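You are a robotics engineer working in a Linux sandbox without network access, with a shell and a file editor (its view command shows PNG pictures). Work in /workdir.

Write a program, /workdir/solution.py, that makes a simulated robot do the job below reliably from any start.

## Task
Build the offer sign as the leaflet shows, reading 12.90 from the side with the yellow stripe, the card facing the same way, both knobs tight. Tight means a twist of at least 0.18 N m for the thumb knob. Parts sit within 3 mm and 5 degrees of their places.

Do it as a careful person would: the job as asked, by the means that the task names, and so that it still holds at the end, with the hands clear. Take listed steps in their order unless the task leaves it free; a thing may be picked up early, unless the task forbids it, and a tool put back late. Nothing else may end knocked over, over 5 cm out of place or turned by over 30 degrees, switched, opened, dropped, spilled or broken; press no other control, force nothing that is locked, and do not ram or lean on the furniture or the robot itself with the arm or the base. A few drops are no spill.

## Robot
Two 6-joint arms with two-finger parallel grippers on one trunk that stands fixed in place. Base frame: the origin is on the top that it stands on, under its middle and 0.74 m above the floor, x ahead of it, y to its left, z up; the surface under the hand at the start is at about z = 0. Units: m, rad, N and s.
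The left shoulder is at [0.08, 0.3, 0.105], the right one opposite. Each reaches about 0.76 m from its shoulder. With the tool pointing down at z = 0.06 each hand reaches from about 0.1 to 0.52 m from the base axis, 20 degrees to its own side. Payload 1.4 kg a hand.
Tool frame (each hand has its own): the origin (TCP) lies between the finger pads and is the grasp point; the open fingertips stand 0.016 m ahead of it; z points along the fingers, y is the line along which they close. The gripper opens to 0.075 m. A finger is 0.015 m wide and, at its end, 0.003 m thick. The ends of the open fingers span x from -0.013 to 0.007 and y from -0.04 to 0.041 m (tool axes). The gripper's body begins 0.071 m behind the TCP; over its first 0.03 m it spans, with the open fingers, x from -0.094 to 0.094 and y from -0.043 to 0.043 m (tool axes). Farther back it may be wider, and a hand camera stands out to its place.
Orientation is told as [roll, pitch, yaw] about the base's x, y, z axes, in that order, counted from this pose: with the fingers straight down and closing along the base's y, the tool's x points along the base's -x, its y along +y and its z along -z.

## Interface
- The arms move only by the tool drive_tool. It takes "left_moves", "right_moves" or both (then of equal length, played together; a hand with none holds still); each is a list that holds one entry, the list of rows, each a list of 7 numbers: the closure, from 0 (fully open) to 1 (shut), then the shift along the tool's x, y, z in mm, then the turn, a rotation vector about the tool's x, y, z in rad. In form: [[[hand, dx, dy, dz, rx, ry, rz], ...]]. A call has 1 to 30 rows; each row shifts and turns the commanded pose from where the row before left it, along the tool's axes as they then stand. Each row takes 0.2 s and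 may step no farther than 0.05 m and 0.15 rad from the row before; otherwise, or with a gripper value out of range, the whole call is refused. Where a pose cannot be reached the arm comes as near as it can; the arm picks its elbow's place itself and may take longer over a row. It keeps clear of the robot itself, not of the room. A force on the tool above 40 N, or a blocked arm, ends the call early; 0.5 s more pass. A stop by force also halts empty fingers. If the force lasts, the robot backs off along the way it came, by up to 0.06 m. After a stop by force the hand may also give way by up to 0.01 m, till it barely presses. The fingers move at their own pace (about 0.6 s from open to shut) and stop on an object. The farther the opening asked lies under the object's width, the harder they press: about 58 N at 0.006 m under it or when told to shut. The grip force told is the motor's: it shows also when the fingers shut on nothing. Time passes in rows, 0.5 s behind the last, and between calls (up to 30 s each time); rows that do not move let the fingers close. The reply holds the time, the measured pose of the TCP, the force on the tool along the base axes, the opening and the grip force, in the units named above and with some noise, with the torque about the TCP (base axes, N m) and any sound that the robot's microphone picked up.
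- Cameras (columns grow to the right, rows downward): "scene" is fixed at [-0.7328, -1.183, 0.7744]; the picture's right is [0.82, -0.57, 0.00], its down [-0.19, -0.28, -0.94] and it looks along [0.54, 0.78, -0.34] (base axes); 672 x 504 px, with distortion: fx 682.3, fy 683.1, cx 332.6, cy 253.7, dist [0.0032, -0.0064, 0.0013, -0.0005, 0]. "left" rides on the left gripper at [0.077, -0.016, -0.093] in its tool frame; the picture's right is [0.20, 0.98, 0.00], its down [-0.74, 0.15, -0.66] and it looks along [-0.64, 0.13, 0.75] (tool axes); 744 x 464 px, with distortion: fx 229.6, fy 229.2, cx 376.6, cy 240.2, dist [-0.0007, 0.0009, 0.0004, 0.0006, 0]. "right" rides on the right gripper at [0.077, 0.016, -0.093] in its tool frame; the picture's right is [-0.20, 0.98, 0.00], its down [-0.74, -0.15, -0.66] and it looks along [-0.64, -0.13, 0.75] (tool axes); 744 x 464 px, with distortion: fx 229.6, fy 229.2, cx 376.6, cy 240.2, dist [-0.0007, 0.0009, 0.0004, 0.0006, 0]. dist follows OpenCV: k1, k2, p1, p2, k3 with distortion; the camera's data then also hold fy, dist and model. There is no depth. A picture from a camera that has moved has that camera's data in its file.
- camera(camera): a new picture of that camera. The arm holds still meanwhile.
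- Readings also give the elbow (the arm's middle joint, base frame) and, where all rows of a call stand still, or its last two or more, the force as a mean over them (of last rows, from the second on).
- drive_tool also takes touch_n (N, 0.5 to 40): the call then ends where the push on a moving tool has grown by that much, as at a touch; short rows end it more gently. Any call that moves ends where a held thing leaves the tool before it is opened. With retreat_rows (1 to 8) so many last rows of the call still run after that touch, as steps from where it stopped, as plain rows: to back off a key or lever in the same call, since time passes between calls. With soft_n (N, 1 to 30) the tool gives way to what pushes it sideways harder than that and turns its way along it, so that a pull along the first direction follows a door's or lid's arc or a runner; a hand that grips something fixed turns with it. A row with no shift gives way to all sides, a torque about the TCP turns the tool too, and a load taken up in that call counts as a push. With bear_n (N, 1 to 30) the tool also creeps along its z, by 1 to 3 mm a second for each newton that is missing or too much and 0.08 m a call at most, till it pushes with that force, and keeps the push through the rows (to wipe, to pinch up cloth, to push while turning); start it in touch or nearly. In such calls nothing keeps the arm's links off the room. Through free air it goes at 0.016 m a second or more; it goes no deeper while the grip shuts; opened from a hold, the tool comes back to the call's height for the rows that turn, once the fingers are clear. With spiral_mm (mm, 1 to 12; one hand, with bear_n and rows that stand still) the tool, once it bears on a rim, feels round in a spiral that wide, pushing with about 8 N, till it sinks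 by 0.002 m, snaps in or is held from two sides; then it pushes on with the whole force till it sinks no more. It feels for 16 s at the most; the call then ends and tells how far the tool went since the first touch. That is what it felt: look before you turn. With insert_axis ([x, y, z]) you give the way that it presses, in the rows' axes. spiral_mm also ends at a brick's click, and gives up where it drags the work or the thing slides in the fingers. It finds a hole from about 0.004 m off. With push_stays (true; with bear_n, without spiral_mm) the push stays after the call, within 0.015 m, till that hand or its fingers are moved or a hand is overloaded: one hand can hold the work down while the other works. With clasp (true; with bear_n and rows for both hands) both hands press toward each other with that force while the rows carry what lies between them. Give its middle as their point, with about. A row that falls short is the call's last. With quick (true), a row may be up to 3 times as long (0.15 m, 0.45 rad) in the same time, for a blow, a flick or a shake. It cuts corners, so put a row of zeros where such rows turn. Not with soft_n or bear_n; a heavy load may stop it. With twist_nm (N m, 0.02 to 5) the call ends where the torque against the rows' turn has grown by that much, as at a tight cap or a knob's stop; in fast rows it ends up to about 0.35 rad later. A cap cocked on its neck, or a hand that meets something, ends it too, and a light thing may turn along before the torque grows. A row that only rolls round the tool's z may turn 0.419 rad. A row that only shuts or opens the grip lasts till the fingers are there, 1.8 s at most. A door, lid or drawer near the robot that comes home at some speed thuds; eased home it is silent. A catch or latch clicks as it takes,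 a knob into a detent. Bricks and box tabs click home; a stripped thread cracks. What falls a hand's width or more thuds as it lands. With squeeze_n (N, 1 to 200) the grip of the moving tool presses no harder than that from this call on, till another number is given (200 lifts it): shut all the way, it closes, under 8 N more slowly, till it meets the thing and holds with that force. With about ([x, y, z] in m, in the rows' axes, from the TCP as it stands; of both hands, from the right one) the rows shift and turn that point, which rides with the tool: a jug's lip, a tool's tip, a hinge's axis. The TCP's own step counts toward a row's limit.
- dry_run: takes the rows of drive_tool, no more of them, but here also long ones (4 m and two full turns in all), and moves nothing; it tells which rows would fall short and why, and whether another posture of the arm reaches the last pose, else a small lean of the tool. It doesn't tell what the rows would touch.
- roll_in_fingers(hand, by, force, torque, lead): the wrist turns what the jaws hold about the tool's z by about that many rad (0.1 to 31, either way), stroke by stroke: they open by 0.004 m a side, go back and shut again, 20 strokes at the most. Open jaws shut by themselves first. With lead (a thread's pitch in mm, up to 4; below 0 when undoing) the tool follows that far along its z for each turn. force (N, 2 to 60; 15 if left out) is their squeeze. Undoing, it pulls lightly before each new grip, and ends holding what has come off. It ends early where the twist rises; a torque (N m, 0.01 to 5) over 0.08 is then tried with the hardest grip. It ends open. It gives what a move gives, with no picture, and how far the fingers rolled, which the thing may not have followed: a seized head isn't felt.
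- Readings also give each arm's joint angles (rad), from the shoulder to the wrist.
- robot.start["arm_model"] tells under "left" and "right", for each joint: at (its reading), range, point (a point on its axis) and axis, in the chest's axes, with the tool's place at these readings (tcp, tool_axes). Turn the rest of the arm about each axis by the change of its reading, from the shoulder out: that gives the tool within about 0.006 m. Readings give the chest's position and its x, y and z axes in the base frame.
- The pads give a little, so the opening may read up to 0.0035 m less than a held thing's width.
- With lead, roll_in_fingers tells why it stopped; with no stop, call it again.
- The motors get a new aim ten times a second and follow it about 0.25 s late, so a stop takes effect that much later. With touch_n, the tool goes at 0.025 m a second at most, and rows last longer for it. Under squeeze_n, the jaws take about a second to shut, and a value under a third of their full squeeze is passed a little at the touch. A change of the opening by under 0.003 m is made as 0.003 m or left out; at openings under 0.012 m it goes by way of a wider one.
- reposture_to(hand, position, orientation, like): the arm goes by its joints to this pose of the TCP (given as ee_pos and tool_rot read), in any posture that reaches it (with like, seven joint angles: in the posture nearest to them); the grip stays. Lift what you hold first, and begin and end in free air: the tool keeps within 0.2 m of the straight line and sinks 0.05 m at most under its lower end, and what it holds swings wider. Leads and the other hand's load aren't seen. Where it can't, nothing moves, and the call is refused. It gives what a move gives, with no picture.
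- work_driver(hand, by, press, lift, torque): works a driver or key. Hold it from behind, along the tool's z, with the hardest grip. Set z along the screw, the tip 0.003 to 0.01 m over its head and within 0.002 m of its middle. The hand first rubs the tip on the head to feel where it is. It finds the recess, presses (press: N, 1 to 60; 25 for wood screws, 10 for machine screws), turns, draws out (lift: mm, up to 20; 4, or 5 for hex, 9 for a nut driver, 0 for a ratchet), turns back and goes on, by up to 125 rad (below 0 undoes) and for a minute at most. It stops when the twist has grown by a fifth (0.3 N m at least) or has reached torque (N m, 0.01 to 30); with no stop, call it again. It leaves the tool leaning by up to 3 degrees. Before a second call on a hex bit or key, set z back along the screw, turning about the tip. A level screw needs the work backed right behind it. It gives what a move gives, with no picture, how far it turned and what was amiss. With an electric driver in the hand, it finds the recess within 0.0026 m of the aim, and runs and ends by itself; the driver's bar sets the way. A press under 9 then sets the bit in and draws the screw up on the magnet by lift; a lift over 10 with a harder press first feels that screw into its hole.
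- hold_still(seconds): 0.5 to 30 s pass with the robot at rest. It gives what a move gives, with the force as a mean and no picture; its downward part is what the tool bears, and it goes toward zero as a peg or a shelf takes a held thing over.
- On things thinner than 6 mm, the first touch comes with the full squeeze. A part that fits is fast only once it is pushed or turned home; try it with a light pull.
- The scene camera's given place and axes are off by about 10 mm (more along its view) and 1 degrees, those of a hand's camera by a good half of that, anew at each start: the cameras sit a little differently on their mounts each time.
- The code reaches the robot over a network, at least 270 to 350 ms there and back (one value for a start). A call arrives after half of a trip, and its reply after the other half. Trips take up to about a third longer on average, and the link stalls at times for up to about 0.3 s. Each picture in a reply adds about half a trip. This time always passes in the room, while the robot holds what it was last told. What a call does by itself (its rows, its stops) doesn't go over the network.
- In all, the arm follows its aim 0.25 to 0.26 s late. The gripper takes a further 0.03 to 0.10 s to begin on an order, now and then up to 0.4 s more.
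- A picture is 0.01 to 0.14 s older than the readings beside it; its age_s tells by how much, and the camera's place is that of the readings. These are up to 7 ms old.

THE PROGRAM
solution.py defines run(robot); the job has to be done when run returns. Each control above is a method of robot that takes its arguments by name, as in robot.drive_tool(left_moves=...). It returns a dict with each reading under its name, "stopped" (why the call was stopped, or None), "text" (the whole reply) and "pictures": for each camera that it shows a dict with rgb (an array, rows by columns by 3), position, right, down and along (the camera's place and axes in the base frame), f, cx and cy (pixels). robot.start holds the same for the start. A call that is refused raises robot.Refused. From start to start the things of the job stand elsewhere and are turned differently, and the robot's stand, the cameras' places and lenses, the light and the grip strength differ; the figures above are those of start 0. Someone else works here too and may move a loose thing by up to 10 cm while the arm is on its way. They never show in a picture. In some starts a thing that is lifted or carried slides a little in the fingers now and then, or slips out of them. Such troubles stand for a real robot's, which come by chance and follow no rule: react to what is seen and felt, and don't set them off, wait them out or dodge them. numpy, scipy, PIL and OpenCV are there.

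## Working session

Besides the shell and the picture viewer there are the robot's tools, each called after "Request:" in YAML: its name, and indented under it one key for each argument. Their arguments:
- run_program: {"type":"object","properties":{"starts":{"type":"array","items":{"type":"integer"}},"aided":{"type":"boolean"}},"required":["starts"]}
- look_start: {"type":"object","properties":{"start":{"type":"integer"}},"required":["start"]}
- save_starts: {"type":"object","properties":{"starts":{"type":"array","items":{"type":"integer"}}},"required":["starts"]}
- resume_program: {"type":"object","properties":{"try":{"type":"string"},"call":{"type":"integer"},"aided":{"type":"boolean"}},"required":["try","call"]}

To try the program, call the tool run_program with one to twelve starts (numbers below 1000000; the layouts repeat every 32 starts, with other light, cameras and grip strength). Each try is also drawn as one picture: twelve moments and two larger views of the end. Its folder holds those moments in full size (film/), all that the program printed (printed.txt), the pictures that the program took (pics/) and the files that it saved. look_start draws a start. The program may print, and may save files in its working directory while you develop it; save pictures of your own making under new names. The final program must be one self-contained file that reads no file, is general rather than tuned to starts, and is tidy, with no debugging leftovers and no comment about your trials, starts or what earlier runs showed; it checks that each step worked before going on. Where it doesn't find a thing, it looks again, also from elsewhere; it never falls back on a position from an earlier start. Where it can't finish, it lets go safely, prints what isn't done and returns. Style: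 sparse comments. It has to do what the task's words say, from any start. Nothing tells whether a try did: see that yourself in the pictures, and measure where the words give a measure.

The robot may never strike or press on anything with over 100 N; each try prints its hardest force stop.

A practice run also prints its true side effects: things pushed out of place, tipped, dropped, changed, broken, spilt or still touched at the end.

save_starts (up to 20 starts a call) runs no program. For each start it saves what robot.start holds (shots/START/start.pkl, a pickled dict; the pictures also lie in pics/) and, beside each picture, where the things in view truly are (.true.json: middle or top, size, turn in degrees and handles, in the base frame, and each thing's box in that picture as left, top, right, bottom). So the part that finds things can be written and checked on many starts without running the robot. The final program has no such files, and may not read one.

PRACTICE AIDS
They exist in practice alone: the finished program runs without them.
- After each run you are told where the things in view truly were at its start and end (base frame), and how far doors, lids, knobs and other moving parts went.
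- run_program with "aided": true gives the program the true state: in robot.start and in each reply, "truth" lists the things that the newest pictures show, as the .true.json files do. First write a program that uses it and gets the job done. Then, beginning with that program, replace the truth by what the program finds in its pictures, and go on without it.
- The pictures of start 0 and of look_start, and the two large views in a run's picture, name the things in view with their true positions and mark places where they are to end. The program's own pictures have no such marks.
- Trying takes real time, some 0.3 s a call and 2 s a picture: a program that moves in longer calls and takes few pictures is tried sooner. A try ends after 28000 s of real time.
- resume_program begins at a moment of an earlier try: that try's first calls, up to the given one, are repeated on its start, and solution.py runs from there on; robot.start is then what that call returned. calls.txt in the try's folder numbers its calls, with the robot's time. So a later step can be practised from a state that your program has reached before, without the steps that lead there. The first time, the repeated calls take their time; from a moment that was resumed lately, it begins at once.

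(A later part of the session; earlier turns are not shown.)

```bash
cd /workdir && cat dev/common.py dev/r_all.py dev/lay.py dev/lying.py tools/build.py tools/ed.py; grep "trouble\|found\|plan" runs/030_start59/log.txt | head -40
```

```text
import pickle, time, io, os, sys, traceback
NAMES={'sign base':'base','post holder':'holder','sign post':'post','offer card':'card','thumb knob':'knob','offer sign leaflet':'leaflet'}
def tname(n): return NAMES.get(n,'tile' if n.endswith('tile') else n)
class Rec:
    """counts calls, keeps the truth"""
    def __init__(self, robot):
        self._r=robot; self.start=robot.start; self.Refused=robot.Refused; self.n=0; self.log=[]; self.truth={}; self.last=robot.start
        self._t(robot.start)
    def _t(self,r):
        for t in r.get('truth') or []:
            for k in [k for k,o in self.truth.items() if k[0]==t['name'] and (t['name'] not in('sign post','thumb knob') or np.linalg.norm(np.subtract(o['centre'],t['centre']))<0.02)]: del self.truth[k]
            self.truth[(t['name'],tuple(t['centre']))]=t
        if r.get('truth') is not None: self.now=r['truth']
    def __getattr__(self,n):
        f=getattr(self._r,n)
        def g(**kw):
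            try: r=f(**kw)
            except self.Refused as e:
                print('REFUSED',n,e);raise
            self.n+=1;self._t(r)
            if n!='camera': self.last=r
            if r.get('stopped'): print('STOP',self.n,r['stopped'])
            odd=[l for l in r.get('text','').split('\n') if any(w in l for w in('reach','sound','hear','short','clear of'))]
            if odd: print('ODD',self.n,odd)
            return r
        return g
def shapes():
    out={k:v for k,v in globals().items() if isinstance(v,Shape)};out.update({'T'+k:v for k,v in TILES.items()});return out
class Pk(pickle.Pickler):
    def persistent_id(self,o):
        if isinstance(o,Shape): return ('shape',[k for k,v in shapes().items() if v is o][0])
        if isinstance(o,Rec): return ('robot',0)
        if isinstance(o,type) and globals().get(o.__name__) is o and o.__module__==Shape.__module__: return ('cls',o.__name__)
        return None
class Upk(pickle.Unpickler):
    robot=None
    def persistent_load(self,p): return shapes()[p[1]] if p[0]=='shape' else globals()[p[1]] if p[0]=='cls' else self.robot
def dump(job,name,keep=None):
    j=copy.copy(job);j.pools={}
    def slim(p):
        p=copy.copy(p)
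        for k in('colours','free','window'): p.__dict__.pop(k,None)
        return p
    j.pictures=[slim(p) for p in (job.pictures if keep is None else job.pictures[-keep:])];j.windows={a:slim(p) for a,p in job.windows.items()}
    j.truth=list(job.drive.robot.truth.values());j.call=job.drive.robot.n
    with open(name,'wb') as f: Pk(f).dump(j)
def restore(name,robot=None):
    u=Upk(open(name,'rb'));u.robot=robot;j=u.load();j.pools={a:posture_pool(a) for a in j.arms}
    if robot is not None: robot.n=j.call;j.drive.take(robot.start)
    return j
def tpose(t): return frame(t['centre'],rot(2,np.radians(t['yaw'])))
def same(x,t):
    n=tname(t['name'])
    return x.name==n or n=='tile' and len(x.name)==6 and x.name[:5]=='tile '
def compare(job,truth):
    tb=[t for t in truth if t['name']=='sign base'][0];G=tpose(tb)@inv(job.base.T);out=[]
    for t in truth:
        c=[x for x in job.things if same(x,t)]
        if not c: continue
        c=[x for x in c if x.T is not None]
        if not c: out.append((t['name'],None));continue
        x=min(c,key=lambda x:norm(pos(G@x.pose())-t['centre']));P=G@x.pose()
        out.append((t['name'],(pos(P)-t['centre'])/MM,np.degrees(wrap(yaw_of(P)-np.radians(t['yaw']))),x))
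    return out
def faults(job,truth):
    bad=[]
    for n,e,*r in compare(job,truth):
        if e is None or norm(e)>(4 if 'leaf' not in n else 45): bad.append((n,None if e is None else np.round(e).tolist()))
        elif tname(n)=='tile' and len(r[1].name)==6 and MARK[n.split()[1]] in PRICE and (r[1].name[-1]!=MARK[n.split()[1]] or abs(r[0])>12): bad.append((n,r[1].name,round(r[0])))
        elif tname(n)=='card' and abs(r[0])>12: bad.append((n,round(r[0])))
    return bad
LOOKS=[];JOB=[None];TILT=[0];LOG=[None]
def say(*a):
    if LOG[0] is None: LOG[0]=open('log.txt','w')
    print(*a,file=LOG[0],flush=True)
def r1(v,k=1000): return np.round(np.asarray(v,float)*k,1).tolist()
def truth_of(job,thing):
    """true pose (yaw only) in the belief's frame, from the newest reply that listed it"""
    rob=job.drive.robot;tr=list(rob.truth.values());tb=[t for t in tr if t['name']=='sign base']
    if not tb: return None
    G=job.base.T@inv(tpose(tb[0]));P=thing.pose()
    c=[t for t in getattr(rob,'now',[]) if same(thing,t)]
    if not c: return None
    t=min(c,key=lambda t:norm(pos(G@tpose(t))-pos(P)));T=G@tpose(t);TILT[0]=t.get('tilt')
    return T if norm(pos(T)-pos(P))<0.05 else None
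def note(what,val,thing):
    job=JOB[0]
    if job is None: return print(what,val)
    s='%4d %s %s'%(job.drive.robot.n,what,np.round(val,4) if val is not None else None)
    if thing is not None and thing.T is not None:
        B=inv(job.base.T);P=B@thing.pose();T=truth_of(job,thing)
        s+=' %s bel %s tilt %s yaw %.1f'%(thing.name,r1(pos(P)+[0,0,.018]),r1(P[:2,2]),np.degrees(yaw_of(P)))
        if T is not None: s+=' err %s %.1f t%s'%(r1(pos(P)-pos(B@T)),np.degrees(wrap(yaw_of(P)-yaw_of(B@T),QUARTER)),TILT[0])
        if T is not None and thing.arm: s+=' hand %s'%r1(apply(inv(thing.arm.tool()),pos(T)))
    if what=='both': LOOKS.append((job.drive.robot.n,truth_of(job,thing),TILT[0]));pickle.dump(LOOKS,open('truths.pkl','wb'))
    say(s)
def resume(path,robot,cls):
    robot=Rec(robot);job=restore(path,robot);job.__class__=cls;JOB[0]=job
    for t in job.truth: robot.truth[(t['name'],tuple(t['centre']))]=t
    return robot,job
def fix_gauge(job):
    job.correct(np.eye(len(job.cov))[job.base.slots],1e10*np.eye(6),np.zeros(6))
MARK=dict(one='1',two='2',nine='9',zero='0',three='3',six='6',point='.')
def true_tiles(job):
    tr=list(job.drive.robot.truth.values());G=job.base.T@inv(tpose([t for t in tr if t['name']=='sign base'][0]));out={}
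    for t in tr:
        if tname(t['name'])=='tile':
            m=MARK[t['name'].split()[1]];T=G@tpose(t);x=min(job.tiles,key=lambda x:norm(pos(x.T)-pos(T)));x.shape=TILES[m];job.put(x,T);out[m]=x
    return out
def install(job,thing,seats):
    for _ in range(4):
        plan=job.plan(thing,seats);arm,seat=plan.arm,plan.seat;t=seat.poses()[-1]@plan.grasp
        say('PLAN',thing.name,arm.name,round(plan.cost,2),'w',plan.width,'final',seat.final,'tilt',int(np.degrees(np.arccos(-t[2,2]))*np.sign(t[2,0]+1e-9)),r1(apply(plan.grasp,TIP)))
        job.fetch(thing,plan)
        if seat.final:
            job.hover(arm,seat);job.lower(arm,seat);job.release(arm,seat.bearer.T@seat.local);note('watched',job.look(job.other(arm))[thing],thing);return
        job.go(arm,arm.solve(seat.poses()[0]@inv(thing.T)));note('over',job.look(arm)[thing],thing)
        job.drive.line(arm,shifted(seat.poses()[-1],-0.002*EZ)@inv(thing.T),push=0);note('set',None,thing)
        job.release(arm,seat.poses()[-1]);job.put(thing,seat.poses()[-1]);note('again',job.look(arm)[thing],thing)
def keep(job,arm,thing):
    """state before a look with both cameras, for offline tests"""
    if JOB[0] is None or not hasattr(job.drive.robot,'n'): return
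    j=copy.copy(job);j.pools={};j.pictures=[];j.windows={};j.call=job.drive.robot.n;j.truth=list(job.drive.robot.truth.values());j.focus=arm,thing
    with open('looks.pkl','ab') as f: Pk(f).dump(j)
def drive_steps(job,robot,first=0):
    t0=time.process_time();steps=job.steps()
    try:
        for k,(name,step) in enumerate(steps):
            if k<first: continue
            say('=====',name,'call',robot.n,'cpu',round(time.process_time()-t0),'clock',robot.last.get('clock'))
            step();dump(job,'s%d.pkl'%k,None if k==0 else 3)
            if k==0: print('BAD',faults(job,list(robot.truth.values())))
        print('DONE')
    except Exception as e:
        print('FAILED in',name,repr(e));say(traceback.format_exc());dump(job,'fail.pkl')
    try: job.clear_hands()
    except Exception as e: print('clear',repr(e));say(traceback.format_exc())
    import resource
    print('cpu',round(time.process_time()-t0),'calls',robot.n,'rss',resource.getrusage(0).ru_maxrss//1024)
def run(robot):
    robot=Rec(robot);job=JOB[0]=Builder(robot);drive_steps(job,robot)
# offline layouts from the truth
from off import *
import re,json,os
SH={'base':BASE,'holder':HOLDER,'card':CARD,'post':POST,'knob':KNOB,'tile rail':TILE_RAIL,'card rail':CARD_RAIL,'top rail':TOP_RAIL}
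MARK=dict(one='1',two='2',nine='9',zero='0',three='3',six='6',point='.')
class Fake:
    Refused=Exception
    start=pickle.load(open('/workdir/shots/1/start.pkl','rb'))
    def hold_still(self,**k): return self.start
    def dry_run(self,**k): return {'text':''}
    def camera(self,**k): return self.start
def layouts():
    return json.load(open('/workdir/data/layouts.json'))
def job_for(truth,cls):
    j=cls(Fake());j.unseen=[];j.tile={};used=set()
    for a in j.arms: a.q=a.goal=a.aim=mirrored(a,PARK)
    for t in truth:
        n=tname(t['name']);c=[x for x in j.things if x.name==n and x not in used]
        if not c: continue
        x=c[0];used.add(x);T=tpose(t)
        if n=='leaflet': T=T@frame((0,-0.0295,0),LEAFLET_LEAN)
        if n=='tile': m=MARK[t['name'].split()[1]];x.shape=TILES[m];j.tile[m]=x
        j.put(x,T)
    return j
exec(open('/workdir/dev/plans.py').read().split('for s,th in')[0])
what=sys.argv[1]
for s in sys.argv[2:]:
    j=job_for(layouts()[s],Builder);b=j.base
    if what!='post':
        for p,x in zip(j.posts,(-.1,.1)): p.T=b.T@place(POST,x)
        j.rails[0].T=b.T@place(TILE_RAIL)
        for m in '.29': j.tile[m].T=b.T@place(TILES[m],TILE_PLACES[m])
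    if what=='knob':
        for m in '10': j.tile[m].T=b.T@place(TILES[m],TILE_PLACES[m])
        for t in (*j.rails,j.card): t.T=b.T@place(t.shape)
    thing,S={'tile':(j.tile['1'],tile_seats(j.rails[0],'1')),'knob':(j.knobs[0],knob_seats(b,-.1)),'post':(j.posts[0],post_seats(b,-.1)),'rail':(j.rails[1],rail_seats(b,CARD_RAIL,[0,.015]))}[what]
    if what=='rail':
        for m in '10': j.tile[m].T=b.T@place(TILES[m],TILE_PLACES[m])
    turns=rests_of(KNOB)[1:] if what=='knob' else stances_of(thing.shape)[1]
    spots=j.free_spots(thing,turns[turns[:,2,2]<.9]);spots=spots[norm(pos(spots)-pos(b.T))<.25]
    for T in spots[:4]:
        thing.T=T;o=['%s z%s'%(r1(apply(inv(b.T),pos(T))[:2]),np.round(T[2,:3],1))];t0=time.time()
        for _ in range(6):
            p=j.plan(thing,S);o.append(desc(p))
            if p is None or p.seat.final: break
            thing.T=p.seat.poses()[-1];o[-1]+=' up%.1f'%thing.T[2,2]
        print(s,'%.0fs'%(time.time()-t0),' > '.join(o),flush=True)
import glob,sys,os
def source(extra=()):
    return '\n\n'.join(open(f).read().rstrip('\n')+'\n' for f in sorted(glob.glob('/workdir/src/[a-z]*.py'))+list(extra))
def load(extra=()):
    """build the library as module 'sol'"""
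    os.makedirs('/tmp/b',exist_ok=True);p='/tmp/b/sol%d.py'%os.getpid();open(p,'w').write(source(extra))
    import importlib.util
    sp=importlib.util.spec_from_file_location('sol',p);m=importlib.util.module_from_spec(sp);sys.modules['sol']=m;sp.loader.exec_module(m)
    import numpy as np;np.set_printoptions(precision=4,suppress=True,linewidth=170)
    return m
if __name__=='__main__':
    open('/workdir/solution.py','w').write(source(sys.argv[1:]))
def _p(p): return p if '/' in p else __import__('glob').glob('/workdir/src/'+p+'*.py')[0]
def sub(p,a,b,new):
    p=_p(p);s=open(p).read();assert s.count(a)==1,(p,a,s.count(a));i=s.index(a);j=s.index(b,i+1) if b else len(s);open(p,'w').write(s[:i]+new+s[j:])
def rep(p,a,b,n=1):
    p=_p(p);s=open(p).read();assert s.count(a)==n,(p,a,s.count(a));open(p,'w').write(s.replace(a,b))
 124 plan [ 0.1929 -1.      1.      0.    ] post bel [-36.3, 156.0, 91.1] tilt [8.2, -0.8] yaw -2.8 err [0.7, 0.0, 0.1] -0.8 t0
 164 plan [ 0.6024 -1.      1.      0.    ] post bel [23.6, 153.8, 91.1] tilt [2.8, 0.7] yaw -2.2 err [0.6, 0.8, 0.1] -0.2 t0
 198 plan [ 2.0902 -1.      1.      0.035 ] tile rail bel [-185.3, 218.6, 6.9] tilt [0.3, -0.6] yaw -93.3 err [-0.3, 0.6, -0.1] -0.3 t0
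 216 trouble: the tile rail is not where it was None tile rail bel [-119.3, 150.4, 127.5] tilt [-90.4, 122.5] yaw -60.8
 216 trouble: the tile rail is not where it was None tile rail bel [-119.3, 150.4, 127.5] tilt [-90.4, 122.5] yaw -60.8
 231 found None tile rail bel [-142.6, 193.4, 7.0] tilt [-1.5, 0.6] yaw 99.2 err [-0.6, 0.4, -0.0] 0.2 t180
 231 plan None tile rail bel [-142.6, 193.4, 7.0] tilt [-1.5, 0.6] yaw 99.2 err [-0.6, 0.4, -0.0] 0.2 t180
 255 found None tile rail bel [-185.1, 196.9, 7.0] tilt [1.4, 0.3] yaw -116.1 err [-0.1, 0.9, -0.0] -0.1 t180
 255 plan None tile rail bel [-185.1, 196.9, 7.0] tilt [1.4, 0.3] yaw -116.1 err [-0.1, 0.9, -0.0] -0.1 t180
 282 found None tile rail bel [-202.3, 203.4, 7.0] tilt [0.8, 0.1] yaw 49.6 err [-0.3, 0.4, -0.0] 0.6 t180
 282 plan None tile rail bel [-202.3, 203.4, 7.0] tilt [0.8, 0.1] yaw 49.6 err [-0.3, 0.4, -0.0] 0.6 t180
 309 found None tile rail bel [-192.2, 190.8, 6.9] tilt [2.3, 1.0] yaw 59.8
 309 plan None tile rail bel [-192.2, 190.8, 6.9] tilt [2.3, 1.0] yaw 59.8
 336 found None tile rail bel [-279.9, 82.3, 7.1] tilt [-0.9, 0.3] yaw -118.5 err [-0.9, 0.3, 0.1] 0.5 t180
 336 plan [ 1.9793 -1.      1.      0.035 ] tile rail bel [-279.9, 82.3, 7.1] tilt [-0.9, 0.3] yaw -118.5 err [-0.9, 0.3, 0.1] 0.5 t180
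 368 plan [ 0.1182 -1.      1.      0.    ] tile . bel [305.7, 179.3, 24.9] tilt [-3.8, -3.0] yaw -140.8 err [1.7, 1.3, -0.1] -1.8 t0
 406 trouble: the tile . does not go in None tile . bel [-3.8, -1.2, 79.7] tilt [6.4, 1.7] yaw 0.3 err [-0.8, -0.2, 0.7] 0.3 t1 hand [1.0, -0.1, 11.7]
 431 trouble: the tile . does not go in None tile . bel [-3.4, -2.4, 80.5] tilt [9.1, 4.4] yaw 0.5 err [-1.4, -0.4, 1.5] -0.5 t2 hand [0.6, -0.8, 12.6]
 453 trouble: the tile . does not go in None tile . bel [-3.6, -0.2, 80.2] tilt [11.5, -7.4] yaw 0.5 err [-1.6, 0.8, 1.2] -0.5 t2 hand [1.7, -0.9, 12.5]
 478 trouble: the tile . does not go in None tile . bel [-2.5, -2.9, 79.8] tilt [7.5, 4.4] yaw 0.2 err [-1.5, 0.1, 0.8] -0.8 t3 hand [0.5, -0.4, 12.2]
 495 plan [ 0.005 -1.     1.     0.   ] tile . bel [-30.4, 86.0, 25.0] tilt [0.0, -0.0] yaw 77.9 err [-0.4, 0.0, -0.0] -0.1 t0
 527 trouble: the tile . does not go in None tile . bel [-2.8, -0.6, 80.2] tilt [6.0, -3.5] yaw 0.3 err [-0.8, 1.4, 1.2] -0.7 t1 hand [1.5, -0.6, 15.3]
 548 trouble: the tile . does not go in None tile . bel [-2.8, -1.1, 80.0] tilt [12.3, 0.7] yaw 0.1 err [-0.8, -0.1, 1.0] 0.1 t1 hand [0.2, -0.3, 15.1]
 569 trouble: the tile . does not go in None tile . bel [-1.2, -1.0, 79.8] tilt [5.1, -9.1] yaw 0.1 err [-0.2, -0.0, 0.8] 0.1 t1 hand [-0.1, 0.4, 15.2]
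 590 trouble: the tile . does not go in None tile . bel [-2.6, -1.2, 80.0] tilt [5.5, -3.6] yaw -0.1 err [-0.6, -0.2, 1.0] -1.1 t2 hand [-0.3, 0.1, 15.3]
 608 plan [ 0.2712 -1.      1.      0.    ] tile . bel [-28.9, 85.2, 25.0] tilt [1.2, -0.2] yaw 78.9 err [0.1, 0.2, 0.0] -0.1 t0
 638 trouble: the tile . does not go in None tile . bel [-6.7, 3.7, 79.5] tilt [26.5, -19.3] yaw -0.2 err [-0.7, -0.3, 0.5] -0.2 t1 hand [6.8, -0.6, 21.5]
 670 trouble: the tile . does not go in None tile . bel [-4.8, 3.9, 79.4] tilt [9.6, -24.3] yaw -0.1 err [-0.8, -0.1, 0.4] 0.9 t1 hand [6.6, -0.6, 21.5]
 697 trouble: the tile . does not go in None tile . bel [-6.3, 4.2, 78.6] tilt [18.2, -26.8] yaw 0.0 err [0.7, 0.2, -0.4] 0.0 t2 hand [6.4, 0.9, 20.6]
 726 trouble: the tile . does not go in None tile . bel [-6.9, 4.1, 79.7] tilt [17.8, -23.2] yaw 0.3 err [0.1, 0.1, 0.7] 0.3 t1 hand [7.0, 0.2, 21.5]
 743 plan [ 0.005 -1.     1.     0.   ] tile . bel [49.5, 101.2, 25.0] tilt [-0.0, -0.8] yaw 3.4 err [0.5, 1.2, -0.0] -0.6 t0
 774 trouble: the tile . does not go in None tile . bel [-1.8, -0.6, 78.6] tilt [3.7, -6.8] yaw 0.2 err [-0.8, 1.4, -0.4] 0.2 t1 hand [-0.9, -0.3, 13.1]
 803 trouble: the tile . does not go in None tile . bel [-3.8, 1.0, 79.9] tilt [1.6, -7.8] yaw 0.5 err [-0.8, 1.0, 0.9] -0.5 t2 hand [-0.9, 0.0, 13.4]
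 825 trouble: the tile . does not go in None tile . bel [-2.5, -1.9, 80.1] tilt [8.3, -1.0] yaw 0.3 err [-0.5, 0.1, 1.1] 0.3 t2 hand [-1.2, 0.4, 13.7]
 847 trouble: the tile . does not go in None tile . bel [-2.7, -1.4, 79.1] tilt [4.3, 3.4] yaw 0.7 err [-0.7, 1.6, 0.1] -0.3 t2 hand [-0.5, 0.4, 13.3]
 865 plan [ 0.1957 -1.      1.      0.    ] tile . bel [48.3, 102.3, 25.1] tilt [0.7, -3.7] yaw 3.7 err [0.3, 0.3, 0.1] -0.3 t0
 897 trouble: the tile . does not go in None tile . bel [-6.6, 3.6, 79.6] tilt [19.3, -21.0] yaw -0.3 err [-0.6, -0.4, 0.6] -0.3 t1 hand [5.3, -0.5, 20.0]
 939 trouble: the tile . does not go in None tile . bel [-5.7, 3.7, 79.9] tilt [20.0, -21.8] yaw 0.4 err [-0.7, -0.3, 0.9] 1.4 t1 hand [5.5, -0.5, 20.3]
 964 trouble: the tile . does not go in None tile . bel [-3.6, 4.3, 79.3] tilt [12.6, -27.0] yaw -0.0 err [-0.6, 0.3, 0.3] 1.0 t1 hand [5.3, -0.4, 20.0]
 998 trouble: the tile . does not go in None tile . bel [-7.2, 2.6, 79.1] tilt [17.7, -21.1] yaw 0.5 err [-1.2, -0.4, 0.1] 2.5 t1 hand [4.5, -1.1, 20.6]
```

```bash
cd /workdir && cat src/e_belief.py src/f_track.py; for s in 68 39 63 32 70 59; do echo $s $(stat -c %y runs/030_start$s/calls.txt | cut -c12-19) $(wc -l < runs/030_start$s/calls.txt) $(ls runs/030_start$s/pics | grep -c png) $(tail -1 runs/030_start$s/printed.txt); done
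```

```text
# ---------------------------------------------------------------- what is where

ON_TABLE = np.array([6, 6, 0.2, 2, 2, 80]) * 1e-3
FOUND = np.array([2, 2, 0.2, 2, 2, 50]) * 1e-3
SNUG = np.diag([0.3, 0.3, 0.3, 3, 3, 3]) ** 2 * 1e-6
STANDING = np.array([1.5, 1.5, 0.3, 10, 10, 20]) * 1e-3


class Thing:
    """A part with its pose: in the tool's frame while an arm holds it, else in the room's."""

    def __init__(self, name, shape, slots):
        self.name, self.shape, self.slots = name, shape, slots
        self.T, self.arm = None, None

    def pose(self):
        return self.arm.tool() @ self.T if self.arm else self.T

    def scatter(self, spread, pivot=None):
        """The covariance of a shift, and of a turn about pivot, by so much."""
        moves = twists(np.eye(3), np.zeros(3) if pivot is None else pivot - pos(self.T)) * spread
        return moves @ moves.T

    def boxes(self, T=None):
        T = self.pose() if T is None else T
        return [(T @ frame(box[:3]), box[3:]) for box in self.shape.boxes]


class Belief:
    """One Kalman filter over both arms' calibration and the poses of all things."""

    def __init__(self):
        self.arms = [Arm("left", 0), Arm("right", CAL_MEAN.size)]
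        self.things = []
        self.cov = np.diag(np.tile(CAL_SPREAD.ravel(), 2) ** 2)

    def known(self):
        return [thing for thing in self.things if thing.T is not None]

    def add(self, name, shape):
        thing = Thing(name, shape, len(self.cov) + np.arange(6))
        self.things.append(thing)
        self.cov = np.pad(self.cov, (0, 6))
        return thing

    def snapshot(self):
        return self.cov.copy(), [arm.cal.copy() for arm in self.arms], [thing.T for thing in self.things]

    def restore(self, snapshot):
        self.cov, cals, poses = copy.deepcopy(snapshot)
        for arm, cal in zip(self.arms, cals):
            arm.cal = cal
        for thing, T in zip(self.things, poses):
            thing.T = T

    def put(self, thing, T, spread=ON_TABLE, arm=None, pivot=None):
        thing.T, thing.arm = T, arm
        self.cov[thing.slots] = self.cov[:, thing.slots] = 0
        self.loosen(thing, thing.scatter(spread, pivot))

    def loosen(self, thing, cov):
        self.cov[np.ix_(thing.slots, thing.slots)] += cov

    def pin(self, thing):
        """Take a thing's pose as exact, so that all else is counted from it."""
        self.correct(np.eye(len(self.cov))[thing.slots], 1e10 * np.eye(6), np.zeros(6))

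    def wander(self, arm, q):
        """What the calibration does not explain fades as the arm moves on."""
        keep = 0.97 * np.exp(-abs(q - arm.seen_at).sum() / 0.6)
        slots = arm.slots[DRIFT]
        arm.cal[DRIFT] *= keep
        self.cov[slots] *= keep
        self.cov[:, slots] *= keep
        self.cov[slots, slots] += (1 - keep ** 2) * CAL_SPREAD[DRIFT] ** 2
        arm.seen_at = q.copy()

    def tool_twists(self, arm, q, way):
        J = np.zeros((6, len(self.cov)))
        J[:, arm.slots[:MOUNT]] = arm.jacobian(q, way)[:, None] * arm.terms(q, way)
        J[:, arm.slots[MOUNT]] = twists(np.eye(3), pos(arm.mount()))
        return J

    def seen_from(self, picture, thing):
        """How the filter's state moves a thing against a picture's camera."""
        J = -self.tool_twists(picture.arm, picture.q, picture.way)
        J[:, picture.arm.slots[LENS]] = -twists(axes(picture.tool()), pos(picture.pose()))
        place = pos(thing.pose())
        if thing.arm:
            J += self.tool_twists(thing.arm, thing.arm.q, thing.arm.way)
        J[:, thing.slots] = twists(axes(thing.arm.tool()) if thing.arm else np.eye(3), place)
        return twists(np.eye(3), -place) @ J

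    def shift(self, change):
        for arm in self.arms:
            arm.cal += change[arm.slots]
        for thing in self.known():
            thing.T = nudged(thing.T, change[thing.slots])

    def correct(self, J, information, pull):
        """Take in a measurement of J @ state, given as information and information @ value."""
        cross = self.cov @ J.T
        gain = cross @ np.linalg.inv(np.eye(6) + information @ J @ cross)
        self.cov -= gain @ information @ cross.T
        self.cov = (self.cov + self.cov.T) / 2
        self.shift(gain @ pull)
# ---------------------------------------------------------------- matching shapes to pictures

def block(x, y, z):
    low, high = np.array([x, y, z], float).T
    return frame((low + high) / 2), (high - low) / 2


FIXTURES = [block((-0.052, 0.052), (-0.052, 0.052), (0, 0.1)), block((-0.25, 0.03), (-0.03, 0.03), (0.1, 0.8))]
for y in (0.3, -0.3):
    FIXTURES += [block((0.02, 0.1), (y - 0.04, y + 0.04), (0, 0.15)),
                 block((0.02, 0.097), (y - 0.102, y + 0.102), (0, 0.002))]


def behind(eye, points, boxes, pad):
    """Which points are hidden from the eye by boxes."""
    if not boxes:
        return np.zeros(len(points), bool)
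    back, half = inv(np.array([T for T, _ in boxes])), np.array([h for _, h in boxes])[:, None] + pad
    start = apply(back, eye)[:, None]
    rays = apply(back, points) - start + 1e-12
    cuts = np.sort([(half - start) / rays, (-half - start) / rays], 0)
    return (np.maximum(cuts[0].max(-1), 0) < np.minimum(cuts[1].min(-1), 1)).any(0)


def behind_balls(eye, points, balls):
    rays = points - eye
    along = np.clip((balls[:, :3] - eye) @ rays.T / norm(rays) ** 2, 0, 1)
    return (norm(along[..., None] * rays - (balls[:, None, :3] - eye)) < balls[:, 3:] + 0.003).any(0)


def in_sight(picture, points, boxes):
    camera = picture.pose()
    shown = picture.lookup(picture.free, picture.pixels(apply(inv(camera), points))) > 0
    shown[shown] = ~(behind(pos(camera), points[shown], boxes, 0.001)
                     | behind_balls(pos(camera), points[shown], picture.balls))
    return shown


def colour_match(picture, shape, poses, open_view):
    """For each pose: how well the shape's colour fills its outline and ends there, and how much of it shows."""
    M = inv(picture.pose()) @ poses
    eye = pos(inv(M))

    def facing(spots, first):
        return eye @ spots[:, first:first + 3].T - (spots[:, :3] * spots[:, first:first + 3]).sum(1)

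    def sample(spots, weights, colour):
        u = picture.pixels(apply(M, spots[:, :3]))
        shown = weights * picture.lookup(open_view, u)
        share = shown.sum(1) / (weights.sum(1) + 1e-9)
        return picture.tint(colour, u), shown / (shown.sum(1, keepdims=True) + 1e-9), share

    skin, halo = shape.skin, shape.halo
    inner, inner_weights, shown = sample(skin, np.maximum(facing(skin, 3), 0) * skin[:, 6], shape.colour)
    outer, outer_weights, around = sample(halo, (facing(halo, 3) * facing(halo, 6) < 0) * halo[:, 9], shape.colour)
    high, low = (inner * inner_weights).sum(1, keepdims=True), (outer * outer_weights).sum(1, keepdims=True)
    level, step = (high + low) / 2, np.maximum(high - low, 0.1) / 3
    fits = ((ramp(inner, level - step, level + step) * inner_weights).sum(1)
            - (ramp(outer, level - step, level + step) * outer_weights).sum(1)) * ramp(high - low, 0, 0.7)[:, 0]
    if shape.badge:
        colour, spots = shape.badge
        values, weights, share = sample(spots, np.ones_like(facing(spots, 3)), colour)
        share *= ramp(facing(spots, 3)[:, 0] / norm(eye), 0.1, 0.3) / 2
        fits += share * ((np.clip(values, 0, 1) * weights).sum(1) - fits)
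    return fits, np.minimum(shown, 1.5 * around)


def climb(score, poses, step, rounds=(1, 0.6, 0.35, 0.2), keep=10):
    """Random search: the best poses are scattered again and again, by less each time."""
    for shrink in rounds:
        best = poses[np.argsort(-score(poses))[:keep]]
        noise = shrink * RNG.normal(size=(24, len(best), 6)) @ step.T
        poses = np.concatenate([best, nudged(best, noise).reshape(-1, 4, 4)])
    scores = score(poses)
    return poses[scores.argmax()], scores.max()


def root(cov):
    values, vectors = np.linalg.eigh(cov)
    return vectors * np.sqrt(np.maximum(values, 1e-14))


Fit = namedtuple("Fit", "T information pull support")


class Outline:
    """Points along those edges of a shape that a picture should show."""

    def __init__(self, picture, shape, T, boxes):
        self.picture, self.camera = picture, picture.pose()
        edges, eye = shape.edges, apply(inv(T), pos(self.camera))
        a, b = edges[:, :3], edges[:, 3:6]
        view = unit(eye - (a + b) / 2)
        facing = np.array([(view * edges[:, 6:9]).sum(1), (view * edges[:, 9:12]).sum(1)])
        visible = np.where(edges[:, 12] > 0, facing.prod(0) < 0, facing.max(0) > 0.12)
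        if shape.colour == DARK:
            visible &= np.maximum(apply(T, a)[:, 2], apply(T, b)[:, 2]) > 0.002
        span = norm(np.cross(view, b - a)) / norm(eye - (a + b) / 2) * picture.focal[0]
        counts = visible * np.clip(np.round(span / 4 + 0.2), 0, 30).astype(int)
        self.edge = np.repeat(np.arange(len(edges)), counts)
        t = (np.arange(counts.sum()) - np.repeat(counts.cumsum() - counts, counts) + 0.5) / counts[self.edge]
        self.points, self.along = a[self.edge] + t[:, None] * (b - a)[self.edge], unit(b - a)[self.edge]
        total = len(t)
        own = [(T @ frame(box[:3]), box[3:]) for box in shape.boxes]
        places = apply(T, self.points)
        kept = in_sight(picture, places, boxes) & ~behind(pos(self.camera), places, own, -0.0004)
        self.points, self.along, self.edge = self.points[kept], self.along[kept], self.edge[kept]
        self.shown = kept.sum() / max(total, 1)

    def project(self, T):
        """Pixels, steps across the edges there, and by how many steps a nudge of T moves them."""
        M = inv(self.camera) @ T
        seen = apply(M, self.points)
        u = self.picture.pixels(seen)
        normals = unit(self.picture.pixels(seen + 1e-4 * self.along @ axes(M).T) - u) @ [[0, 1], [-1, 0]]
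        scaled = normals * self.picture.focal / seen[:, 2:]
        pull = np.c_[scaled, -(scaled * seen[:, :2]).sum(1) / seen[:, 2]] @ axes(self.camera).T
        stride = np.maximum(0.0006 * self.picture.focal[0] / seen[:, 2:], 1)
        return u, normals * stride, np.c_[pull, np.cross(self.points @ axes(T).T, pull)] / stride

    def contrast(self, u, normals, reach):
        """The strength of edges across each point, at offsets of half a step."""
        offsets = np.arange(-2 * reach - 2, 2 * reach + 3) / 2
        beside = np.vstack([u + side * normals @ [[0, -1], [1, 0]] for side in (-1, 0, 1)])
        where = beside[:, None] + offsets[:, None] * np.tile(normals, (3, 1))[:, None]
        lines = self.picture.sample(where).reshape(3, len(u), -1, 3).mean(0)
        return offsets[2:-2], norm(lines[:, 4:] - lines[:, :-4]) / np.sqrt(lines[:, 2:-2].mean(2) + 15)

    def nearest_edges(self, u, normals, reach):
        offsets, strength = self.contrast(u, normals, reach)
        left, middle, right = strength[:, :-2], strength[:, 1:-1], strength[:, 2:]
        merit = ((middle >= left) & (middle > right) & (middle > 0.9)) * np.minimum(middle, 5)
        rows, k = np.arange(len(u)), (merit * np.exp(-(offsets[1:-1] / reach) ** 2)).argmax(1)
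        a, b, c = left[rows, k], middle[rows, k], right[rows, k]
        shift = np.clip(0.25 * (a - c) / np.minimum(a - 2 * b + c, -1e-6), -0.25, 0.25)
        return offsets[k + 1] + shift, np.minimum(merit[rows, k] / 3, 1)

    def refine(self, T, prior, cov):
        """Fit the edges from T on. Gives the pose, what the edges tell about prior, and their support."""
        crowd = np.bincount(self.edge)[self.edge]
        precision = np.linalg.inv(cov + 1e-12 * np.eye(6))
        for reach in (3, 2, 2):
            u, normals, J = self.project(T)
            offsets, strength = self.nearest_edges(u, normals, reach)
            start, step = between(prior, T), np.zeros(6)
            for _ in range(4):
                misses = offsets - J @ step
                weights = strength / (1 + (misses / (0.3 * reach)) ** 2) ** 2 / (0.3 ** 2 + crowd * 0.15 ** 2)
                information, pull = J.T * weights @ J, J.T @ (weights * (offsets + J @ start))
                step = np.linalg.solve(information + precision, pull) - start
            T = nudged(T, step)
        ray = pos(T) - pos(self.camera)
        floor = block_diag(0.00012 ** 2 * np.eye(3) + 0.003 ** 2 * np.outer(ray, ray),
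                           0.004 ** 2 * np.eye(3) - 0.0037 ** 2 * np.outer(unit(ray), unit(ray)))
        blur = np.linalg.inv(np.eye(6) + information @ floor)
        return Fit(T, blur @ information, blur @ pull, ((strength > 0) & (abs(misses) < 0.8)).mean())


def edge_search(outlines, T, cov):
    """The pose within cov whose edges lie best on those of the outlines' pictures."""
    views = [outline.project(T) for outline in outlines]
    moves = np.vstack([J for _, _, J in views]) @ root(cov)
    spread = norm(moves).max()
    if spread < 0.8:
        return T
    reach = int(min(3 * spread + 2, 24))
    strength = np.vstack([outline.contrast(u, normals, reach)[1] for outline, (u, normals, _) in zip(outlines, views)])
    strength = np.minimum(strength / 4, 1) ** 0.7
    best, rows = np.zeros((1, 6)), np.arange(len(moves))
    for shrink in (1, 0.5, 0.25, 0.12):
        table = cv2.GaussianBlur(strength, (0, 0), 1 + 0.5 * spread * shrink, sigmaY=0.01)
        trials = best[RNG.integers(len(best), size=700)] + shrink * RNG.normal(size=(700, 6))
        trials[:len(best)] = best
        columns = np.clip(2 * (trials @ moves.T + reach) + 0.5, 0, 4 * reach).astype(int)
        best = trials[np.argsort(0.002 * norm(trials) ** 2 - table[rows, columns].mean(1))[:12]]
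    return nudged(T, root(cov) @ best[0])
68 00:00:00 1062 261 cpu 183 calls 1062 rss 520
39 00:00:00 1121 272 cpu 203 calls 1121 rss 495
63 00:00:00 1051 261 cpu 191 calls 1051 rss 500
32 00:00:00 1085 270 cpu 193 calls 1085 rss 509
70 00:00:00 311 74 cpu 130 calls 311 rss 391
59 00:00:00 1747 499 cpu 472 calls 1747 rss 491
```

```bash
cd /workdir && cat src/d_picture.py src/g_sight.py
```

```text
# ---------------------------------------------------------------- pictures

class Picture:
    """One picture of a hand's camera, with the arm's state when it was taken."""

    def __init__(self, arm, arms, shot):
        self.arm, self.q, self.way, self.gap = arm, arm.q.copy(), arm.way.copy(), arm.gap
        self.rgb = np.asarray(shot["rgb"])
        self.focal = np.array([shot["f"], shot.get("fy", shot["f"])])
        self.centre = np.array([shot["cx"], shot["cy"]])
        self.dist = shot.get("dist", [0] * 5)
        balls = [np.column_stack(other.balls(other.q, other.gap)) for other in arms]
        self.balls = np.vstack([b[-LIMB_BALLS:] if other is arm else b for b, other in zip(balls, arms)])
        self.last = np.array(self.rgb.shape[1::-1]) - 1

    def tool(self):
        return self.arm.tool(self.q, self.way)

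    def pose(self):
        return self.tool() @ self.arm.lens()

    def pixels(self, seen):
        """Where points, given in the camera's axes, show; those behind it fall far outside."""
        ahead = np.maximum(seen[..., 2], 1e-3)
        x, y = np.clip(seen[..., 0] / ahead, -4, 4), np.clip(seen[..., 1] / ahead, -4, 4)
        k1, k2, p1, p2 = self.dist[:4]
        r2 = np.minimum(x * x + y * y, 5)
        swell = 1 + k1 * r2 + k2 * r2 * r2
        u = x * swell + 2 * p1 * x * y + p2 * (r2 + 2 * x * x)
        v = y * swell + 2 * p2 * x * y + p1 * (r2 + 2 * y * y)
        return np.stack([np.where(seen[..., 2] > 0.01, u, 9), v], -1) * self.focal + self.centre

    def lookup(self, image, u):
        whole = np.clip(u + 0.5, 0, self.last).astype(int)
        return image[whole[..., 1], whole[..., 0]]

    def sample(self, u):
        return cv2.remap(self.rgb.astype(np.float32), u.astype(np.float32), None, cv2.INTER_LINEAR)

    def free_of_hand(self, gap):
        """1 where the camera sees past its own hand, 0 there and along the picture's border."""
        free = np.zeros(self.rgb.shape[:2], np.uint8)
        free[3:-3, 3:-3] = 1
        levels = [0.016, -0.012, -0.042, -0.053, -0.072]
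        pieces = [[(x, k * (gap / 2 + t), z) for z in pair for x in (finger_back(z), 0.007)
                   for t in (0, finger_thickness(z) + 0.001)]
                  for pair in zip(levels, levels[1:]) for k in (-1, 1)]
        pieces.append(grid([-0.07, 0.008], [-0.046, 0.046], [-0.069, -0.125]))
        pieces.append(grid([-0.03, 0.008], self.arm.side * (gap / 2 + np.array([-0.036, 0.026])), [-0.0625, -0.072]))
        for piece in pieces:
            outline = self.pixels(apply(inv(self.arm.lens()), piece))
            cv2.fillConvexPoly(free, cv2.convexHull(np.round(outline).astype(np.int32)), 0)
        return cv2.erode(free, np.ones((7, 7), np.uint8))

    @cached_property
    def free(self):
        return self.free_of_hand(self.gap)

    def on_plane(self, u, height):
        """Where the rays through pixels meet a level plane; NaN where they run upward."""
        camera = self.pose()
        rays = np.c_[(u - self.centre) / self.focal, np.ones(len(u))] @ axes(camera).T
        return pos(camera) + rays * (height - camera[2, 3]) / np.where(rays[:, 2:] < -0.02, rays[:, 2:], np.nan)

    def balanced(self):
        """The picture in multiples of the table's colour."""
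        u = grid(range(8, self.last[0], 12), range(8, self.last[1], 12))
        free = self.lookup(self.free, u) > 0
        near = free & (norm(self.on_plane(u, 0)[:, :2] - [0.2, self.pose()[1, 3]]) < 0.4)
        samples = self.lookup(self.rgb, u[near if near.sum() > 60 else free]).astype(float)
        grey = samples.std(1) < 0.2 * samples.mean(1)
        table = np.median(samples[grey] if grey.sum() > 20 else samples, 0)
        return ((self.rgb + 3.0) / (table + 3)).astype(np.float32)

    @cached_property
    def colours(self):
        """How much each pixel is of each colour, in 40ths. Dark and white only count against their surroundings."""
        r, g, b = cv2.split(cv2.GaussianBlur(self.balanced(), (0, 0), 0.6))
        light, rich = np.log((r + g + b) / 3), 1 - b / np.maximum(r, g)
        hue = (g - b) / np.maximum(r - b, 0.02)
        vivid = ramp(rich, 0.22, 0.36)
        yellow = vivid * ramp(hue, 0.6, 0.7) * ramp(hue, 1.4, 1.1)
        red = vivid * ramp(hue, 0.33, 0.22)
        printed = vivid * cv2.morphologyEx(yellow, cv2.MORPH_CLOSE, np.ones((11, 11), np.uint8))
        maps = {DARK: (1 - vivid) * np.clip(-light / 0.35, -1.5, 2.5) - vivid,
                WHITE: (1 - vivid) * np.clip(light / 0.3 + np.minimum(rich, 0.15) / 0.12, -1.5, 3) - vivid,
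                RED: red * (1 - printed),
                YELLOW: printed,
                GREEN: vivid * ramp(hue, 1.4, 2),
                WOOD: vivid * ramp(hue, 0.22, 0.33) * ramp(hue, 0.7, 0.6),
                METAL: (1 - vivid) * np.minimum(abs(light - cv2.blur(light, (41, 41))) / 0.15, 2)}
        return np.stack([np.round(40 * maps[colour]).astype(np.int8) for colour in sorted(maps)])

    def tint(self, colour, u):
        return self.lookup(self.colours[colour], u) * np.float32(1 / 40)

    @cached_property
    def window(self):
        """The part of the picture to aim things at."""
        return cv2.erode(self.free_of_hand(FULL_GAP), np.ones((25, 25), np.uint8))
# ---------------------------------------------------------------- finding things

def agreement(shares):
    """How well a picture bears out what is believed; 1 where it shows too little to tell."""
    shares = [share for share in shares.values() if share is not None]
    return np.mean(shares) if len(shares) > 2 else 1


class Sight(Belief):
    """Finds things in pictures and feeds what it measures to the filter."""

    def boxes(self, skip=()):
        return FIXTURES + [box for thing in self.known() if thing not in skip for box in thing.boxes()]

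    def open_view(self, picture, skip=()):
        """1 where neither the robot nor a known thing is in the picture."""
        view, back = picture.free.copy(), inv(picture.pose())
        for T, half in self.boxes(skip):
            corners = apply(back @ T, grid([-1, 1], [-1, 1], [-1, 1]) * (half + 0.001))
            if corners[:, 2].min() > 0.02:
                cv2.fillConvexPoly(view, cv2.convexHull(picture.pixels(corners).round().astype(np.int32)), 0)
        for centre, radius in zip(apply(back, picture.balls[:, :3]), picture.balls[:, 3]):
            if centre[2] > 0.06:
                size = radius * picture.focal[0] * norm(centre) / centre[2] ** 2
                cv2.circle(view, picture.pixels(centre).round().astype(int).tolist(), int(size) + 1, 0, -1)
        return view

    def fit(self, picture, thing, cov, tries=2):
        """The best fit of a thing within cov of where it is expected; None if it is hidden."""
        prior, boxes = thing.pose(), self.boxes([thing])
        outline = Outline(picture, thing.shape, prior, boxes)
        if len(outline.points) < 10 or outline.shown < 0.2:
            return None
        fits, moves = [outline.refine(edge_search([outline], prior, cov), prior, cov)], outline.project(prior)[2]
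        if norm(moves @ root(cov)).max() < 5 or thing.shape.colour == METAL:
            return fits[0]
        view, precision = self.open_view(picture, [thing]), np.linalg.inv(cov + 1e-12 * np.eye(6))
        near = np.linalg.inv(precision + moves.T @ moves / len(moves) / 2.5 ** 2)

        def score(poses):
            match, shown = colour_match(picture, thing.shape, poses, view)
            steps = between(prior, poses)
            return match * ramp(shown, 0, 0.4) - 0.004 * (steps @ precision * steps).sum(1)

        for _ in range(tries):
            scatter = RNG.normal(size=(600, 6)) * RNG.uniform(0, 1.3, (600, 1)) @ root(cov).T
            T = climb(score, nudged(prior, scatter), root(cov), (0.4, 0.25, 0.15, 0.1, 0.06))[0]
            outline = Outline(picture, thing.shape, T, boxes)
            if len(outline.points) >= 10 and outline.shown >= 0.2:
                fits.append(outline.refine(edge_search([outline], T, near), prior, cov))
        return max(fits, key=lambda fit: fit.support)

    def track(self, picture, thing, need=0.55):
        """Measure a thing where it is expected. Gives the share of its edges found, None if it is hidden."""
        J = self.seen_from(picture, thing)
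        cov = J @ self.cov @ J.T
        fit = self.fit(picture, thing, cov)
        if fit is None:
            return None
        surprise = fit.pull @ np.linalg.pinv(fit.information + fit.information @ cov @ fit.information, 1e-9) @ fit.pull
        support = fit.support * (surprise < 40)
        if support >= need:
            self.correct(J, fit.information, fit.pull)
        return support

    def take_in(self, picture, things=None, skip=()):
        """Measure things where they are expected; if few show there, allow that the arm has given way more than usual."""
        self.wander(picture.arm, picture.q)
        things, drift = [thing for thing in things or self.known() if thing not in skip], picture.arm.slots[DRIFT]
        before = self.snapshot()
        shares = {thing: self.track(picture, thing) for thing in things}
        if agreement(shares) < 0.62:
            first = self.snapshot()
            self.restore(before)
            self.cov[drift, drift] += (5 * CAL_SPREAD[DRIFT]) ** 2
            again = {thing: self.track(picture, thing, need=0.65) for thing in things}
            if agreement(again) > agreement(shares) + 0.1:
                return again
            self.restore(first)
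        return shares

    def locate(self, thing, pictures, slack):
        """Measure a thing that may have jumped within slack. Gives the shares of the pictures that show it.

        A jump counts only if it explains all pictures together clearly better.
        """
        def score(shares):
            return np.mean([0.5 if share is None else share for share in shares])

        before = self.snapshot()
        shares = [self.track(picture, thing) for picture in pictures]
        best = score(shares) + 0.15, shares, self.snapshot()
        for order in itertools.permutations(pictures) if min(score([share]) for share in shares) < 0.7 else ():
            self.restore(before)
            self.loosen(thing, slack)
            for picture in order:
                self.track(picture, thing, need=0.62)
            shares = [fit and fit.support for fit in (self.fit(picture, thing, SNUG) for picture in pictures)]
            if score(shares) > max(best[0], 0.58):
                best = score(shares), shares, self.snapshot()
        self.restore(best[2])
        return [share for share in best[1] if share is not None]

    def learn_lens(self, picture):
        """Find where the camera sits from a picture of the open fingers against a blurred room."""
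        arm, fingers = picture.arm, self.add("fingers", open_fingers(picture.arm.side))
        self.put(fingers, np.eye(4), np.zeros(6), arm)
        picture.free = np.ones_like(picture.free)
        guesses = np.outer(np.arange(-0.036, 0.05, 0.005), np.r_[arm.lens()[:3, 2], 0, 0, 0])

        def support(guess, need=np.inf):
            arm.cal[LENS] = guess
            return self.track(picture, fingers, need=need) or 0

        shares = np.convolve([support(guess) for guess in guesses], [0.5, 1, 0.5], "same")
        tries = itertools.product((0.85, 0.75, 0.65), range(4), guesses[np.argsort(-shares)[:3]])
        found = any(support(guess, need) >= need for need, _, guess in tries)
        self.things.remove(fingers)
        if not found:
            raise Failure(f"the {arm.name} camera does not show its fingers")

    def from_above(self, shape, pictures, views, height, centre, radius, cell):
        """The shape's colour on a level plane, as all pictures show it together."""
        steps = np.arange(-radius, radius, cell)
        points = np.stack(np.broadcast_arrays(centre[0] + steps[:, None], centre[1] + steps, height), -1)
        total, weights = np.zeros((2, len(steps), len(steps)), np.float32)
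        for picture, view in zip(pictures, views):
            seen = apply(inv(picture.pose()), points)
            u = picture.pixels(seen)
            weight = picture.lookup(view, u) / norm(seen) ** 3
            total += weight * picture.tint(shape.colour, u)
            weights += weight
        return points, total / (weights + 0.5), (weights > 0).astype(np.float32)

    def polish(self, shape, poses, pictures, views):
        """The pose near the given ones that the pictures' colours bear out best, and its score."""
        merit = [colour_match(picture, shape, poses, view)[1].mean()
                 / norm(pos(picture.pose()) - pos(poses).mean(0)) for picture, view in zip(pictures, views)]
        chosen = np.argsort(merit)[::-1][:5]

        def score(poses):
            fits, shown = np.moveaxis([colour_match(pictures[k], shape, poses, views[k]) for k in chosen], 1, 0)
            return (fits * shown).sum(0) / (shown.sum(0) + 0.15)

        step = np.diag([0.005, 0.005, 0, 0, 0, min(0.008 / shape.size.max(), 0.2)])
        return climb(score, poses, step, (1.5, 1, 0.5, 0.3), keep=6)

    def hunt(self, shape, pictures, allowed, centre, radius, turns=UPRIGHT, tries=6):
        """Poses on the table at which the pictures show a shape, with their scores."""
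        views, cell, seeds = [self.open_view(picture) for picture in pictures], 0.004, []
        for rest in shape.resting(turns):
            size = abs(axes(rest)) @ shape.size
            points, plan, covered = self.from_above(shape, pictures, views, 0.7 * size[2], centre, radius, cell)
            yaws = np.arange(0, np.pi, 0.09 if size.max() > 0.1 else 0.4)
            responses = np.array([footprint_response(plan, covered, size, yaw, cell) for yaw in yaws])
            best = responses.max(0) * allowed(points)
            peaks = np.argwhere((best > 0.1) & (best == cv2.dilate(best, np.ones((9, 9), np.uint8))))
            seeds += [(best[i, j], frame(points[i, j] * [1, 1, 0], rot(2, yaws[responses[:, i, j].argmax()])) @ rest)
                      for i, j in peaks]
        spins = rot(2, np.arange(0, 2 * np.pi, np.pi if shape.size.max() > 0.1 else np.pi / 8))
        return [self.polish(shape, frame(pos(seed), spins @ axes(seed)), pictures, views)
                for _, seed in sorted(seeds, key=lambda seed: -seed[0])[:tries]]

    def nearest_views(self, T, pictures, count):
        """The pictures that show a place from nearest."""
        def merit(picture):
            return in_sight(picture, apply(T, 0.01 * np.eye(3)), FIXTURES).mean() / norm(pos(picture.pose()) - pos(T))
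        return sorted(pictures, key=merit, reverse=True)[:count]

    def sharpen(self, shape, T, pictures):
        """The pose on the table near T at which the edges fit several pictures at once."""
        for spread in (0.007, 0.0025):
            outlines = [Outline(picture, shape, T, self.boxes()) for picture in self.nearest_views(T, pictures, 6)]
            outlines = [outline for outline in outlines if len(outline.points) >= 10]
            if outlines:
                T = edge_search(outlines, T, np.diag([spread, spread, 0, 0, 0, min(spread / shape.size.max(), 0.1)]) ** 2)
        return T

    def support(self, thing, T, pictures, spread=FOUND):
        """The share of a thing's edges that the pictures would show if it stood at T."""
        self.put(thing, T, spread)
        shares = [self.track(picture, thing, need=np.inf) for picture in self.nearest_views(T, pictures, 4)]
        thing.T = None
        return np.mean([share for share in shares if share is not None] or 0)

    def settle_on(self, thing, T, pictures, spread=FOUND):
        self.put(thing, T, spread)
        for picture in self.nearest_views(T, pictures, 6):
            self.take_in(picture, [thing])

    def find_base(self, picture):
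        """The base by its yellow stripe, in one picture of a camera whose place is only roughly known."""
        count, labels = cv2.connectedComponents(((picture.colours[YELLOW] > 20) * picture.free).astype(np.uint8))
        best = None, 0
        for label in range(1, count):
            spots = picture.on_plane(np.argwhere(labels == label)[:, ::-1], 0.015)[:, :2]
            if len(spots) < 80 or not np.isfinite(spots).all() or spots[:, 0].mean() > 0.47:
                continue
            middle = spots.mean(0)
            spread, directions = np.linalg.eigh(np.cov(spots.T))
            width, length = np.sqrt(12 * spread)
            if 0.09 < length < 0.15 and 0.01 < width < 0.026:
                yaws = np.arctan2(*directions[::-1, 1]) + np.array([0, np.pi])
                poses = frame(np.r_[middle, 0], rot(2, yaws)) @ frame((0, 0.035, 0.018))
                hit = climb(lambda T: np.prod(colour_match(picture, BASE, T, picture.free), 0), poses,
                            np.diag([0.005, 0.005, 0.008, 0.03, 0.03, 0.04]), (1, 1, 0.6, 0.35, 0.2))
                if hit[1] > best[1] and abs(wrap(yaw_of(hit[0]) + QUARTER)) < 1.4:
                    best = hit
        return best


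def footprint_response(plan, covered, size, yaw, cell):
    """How much a rectangle at each place of a plan stands out from the strip around it."""
    half = int(norm(size[:2]) / 2 / cell) + 5
    steps = np.arange(-half, half + 1) * cell
    local = abs(np.stack(np.broadcast_arrays(steps[:, None], steps), -1) @ rot(2, yaw)[:2, :2])
    outside = (local - size[:2] / 2).max(-1)
    means = []
    for region in (outside < 0, (outside > 0.004) & (outside < 0.014)):
        kernel = (region / region.sum()).astype(np.float32)
        share = cv2.filter2D(covered, -1, kernel)
        means.append(cv2.filter2D(plan, -1, kernel) / np.maximum(share, 0.05))
    return (means[0] - means[1]) * ramp(share, 0.2, 0.6)


class Calibration:
    """Sightings of the base, each fitted by itself, from which both arms are worked out at once."""

    def __init__(self, sight, base):
        self.sight, self.base, self.sightings = sight, base, []
        self.prior, self.moved = sight.cov.copy(), np.zeros(len(sight.cov))

    def add(self, picture):
        J = self.sight.seen_from(picture, self.base)
        fits = [self.sight.fit(picture, self.base, J @ cov @ J.T, 3) for cov in (self.prior, self.sight.cov)]
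        fit = max(filter(None, fits), key=lambda fit: fit.support, default=None)
        if fit is None or fit.support < 0.5:
            return False
        camera = twists(axes(picture.pose()), np.zeros(3))
        noise = np.linalg.inv(camera.T @ fit.information @ camera + 10 * np.eye(6))
        self.sightings.append((picture, inv(picture.pose()) @ fit.T, noise))
        return picture in self.solve()

    def solve(self):
        """Least squares, leaving out sightings that the others contradict. Gives the pictures kept."""
        kept, rounds = list(self.sightings), 0
        drift = np.concatenate([arm.slots[DRIFT] for arm in self.sight.arms])
        while rounds < 3:
            H = np.array([self.sight.seen_from(picture, self.base) for picture, _, _ in kept])
            cameras = [twists(axes(picture.pose()), np.zeros(3)) for picture, _, _ in kept]
            noises = [camera @ noise @ camera.T + J * self.prior[drift, drift] @ J.T
                      for camera, (_, _, noise), J in zip(cameras, kept, H[..., drift])]
            H[..., drift] = 0
            H = np.vstack(H)
            misses = np.concatenate([between(self.base.T, picture.pose() @ T) for picture, T, _ in kept])
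            precision = np.linalg.inv(H @ self.prior @ H.T + block_diag(*noises))
            pulls = precision @ (misses + H @ self.moved)
            self.sight.shift(self.prior @ H.T @ pulls - self.moved)
            self.moved, rounds = self.prior @ H.T @ pulls, rounds + 1
            oddness = [pulls[k] @ np.linalg.solve(precision[np.ix_(k, k)], pulls[k])
                       for k in np.arange(len(H)).reshape(-1, 6)]
            if rounds > 1 and max(oddness) > 35 and len(kept) > 1:
                del kept[np.argmax(oddness)]
                rounds = 1
        self.sight.cov = self.prior - self.prior @ H.T @ precision @ H @ self.prior
        return [picture for picture, _, _ in kept]
```

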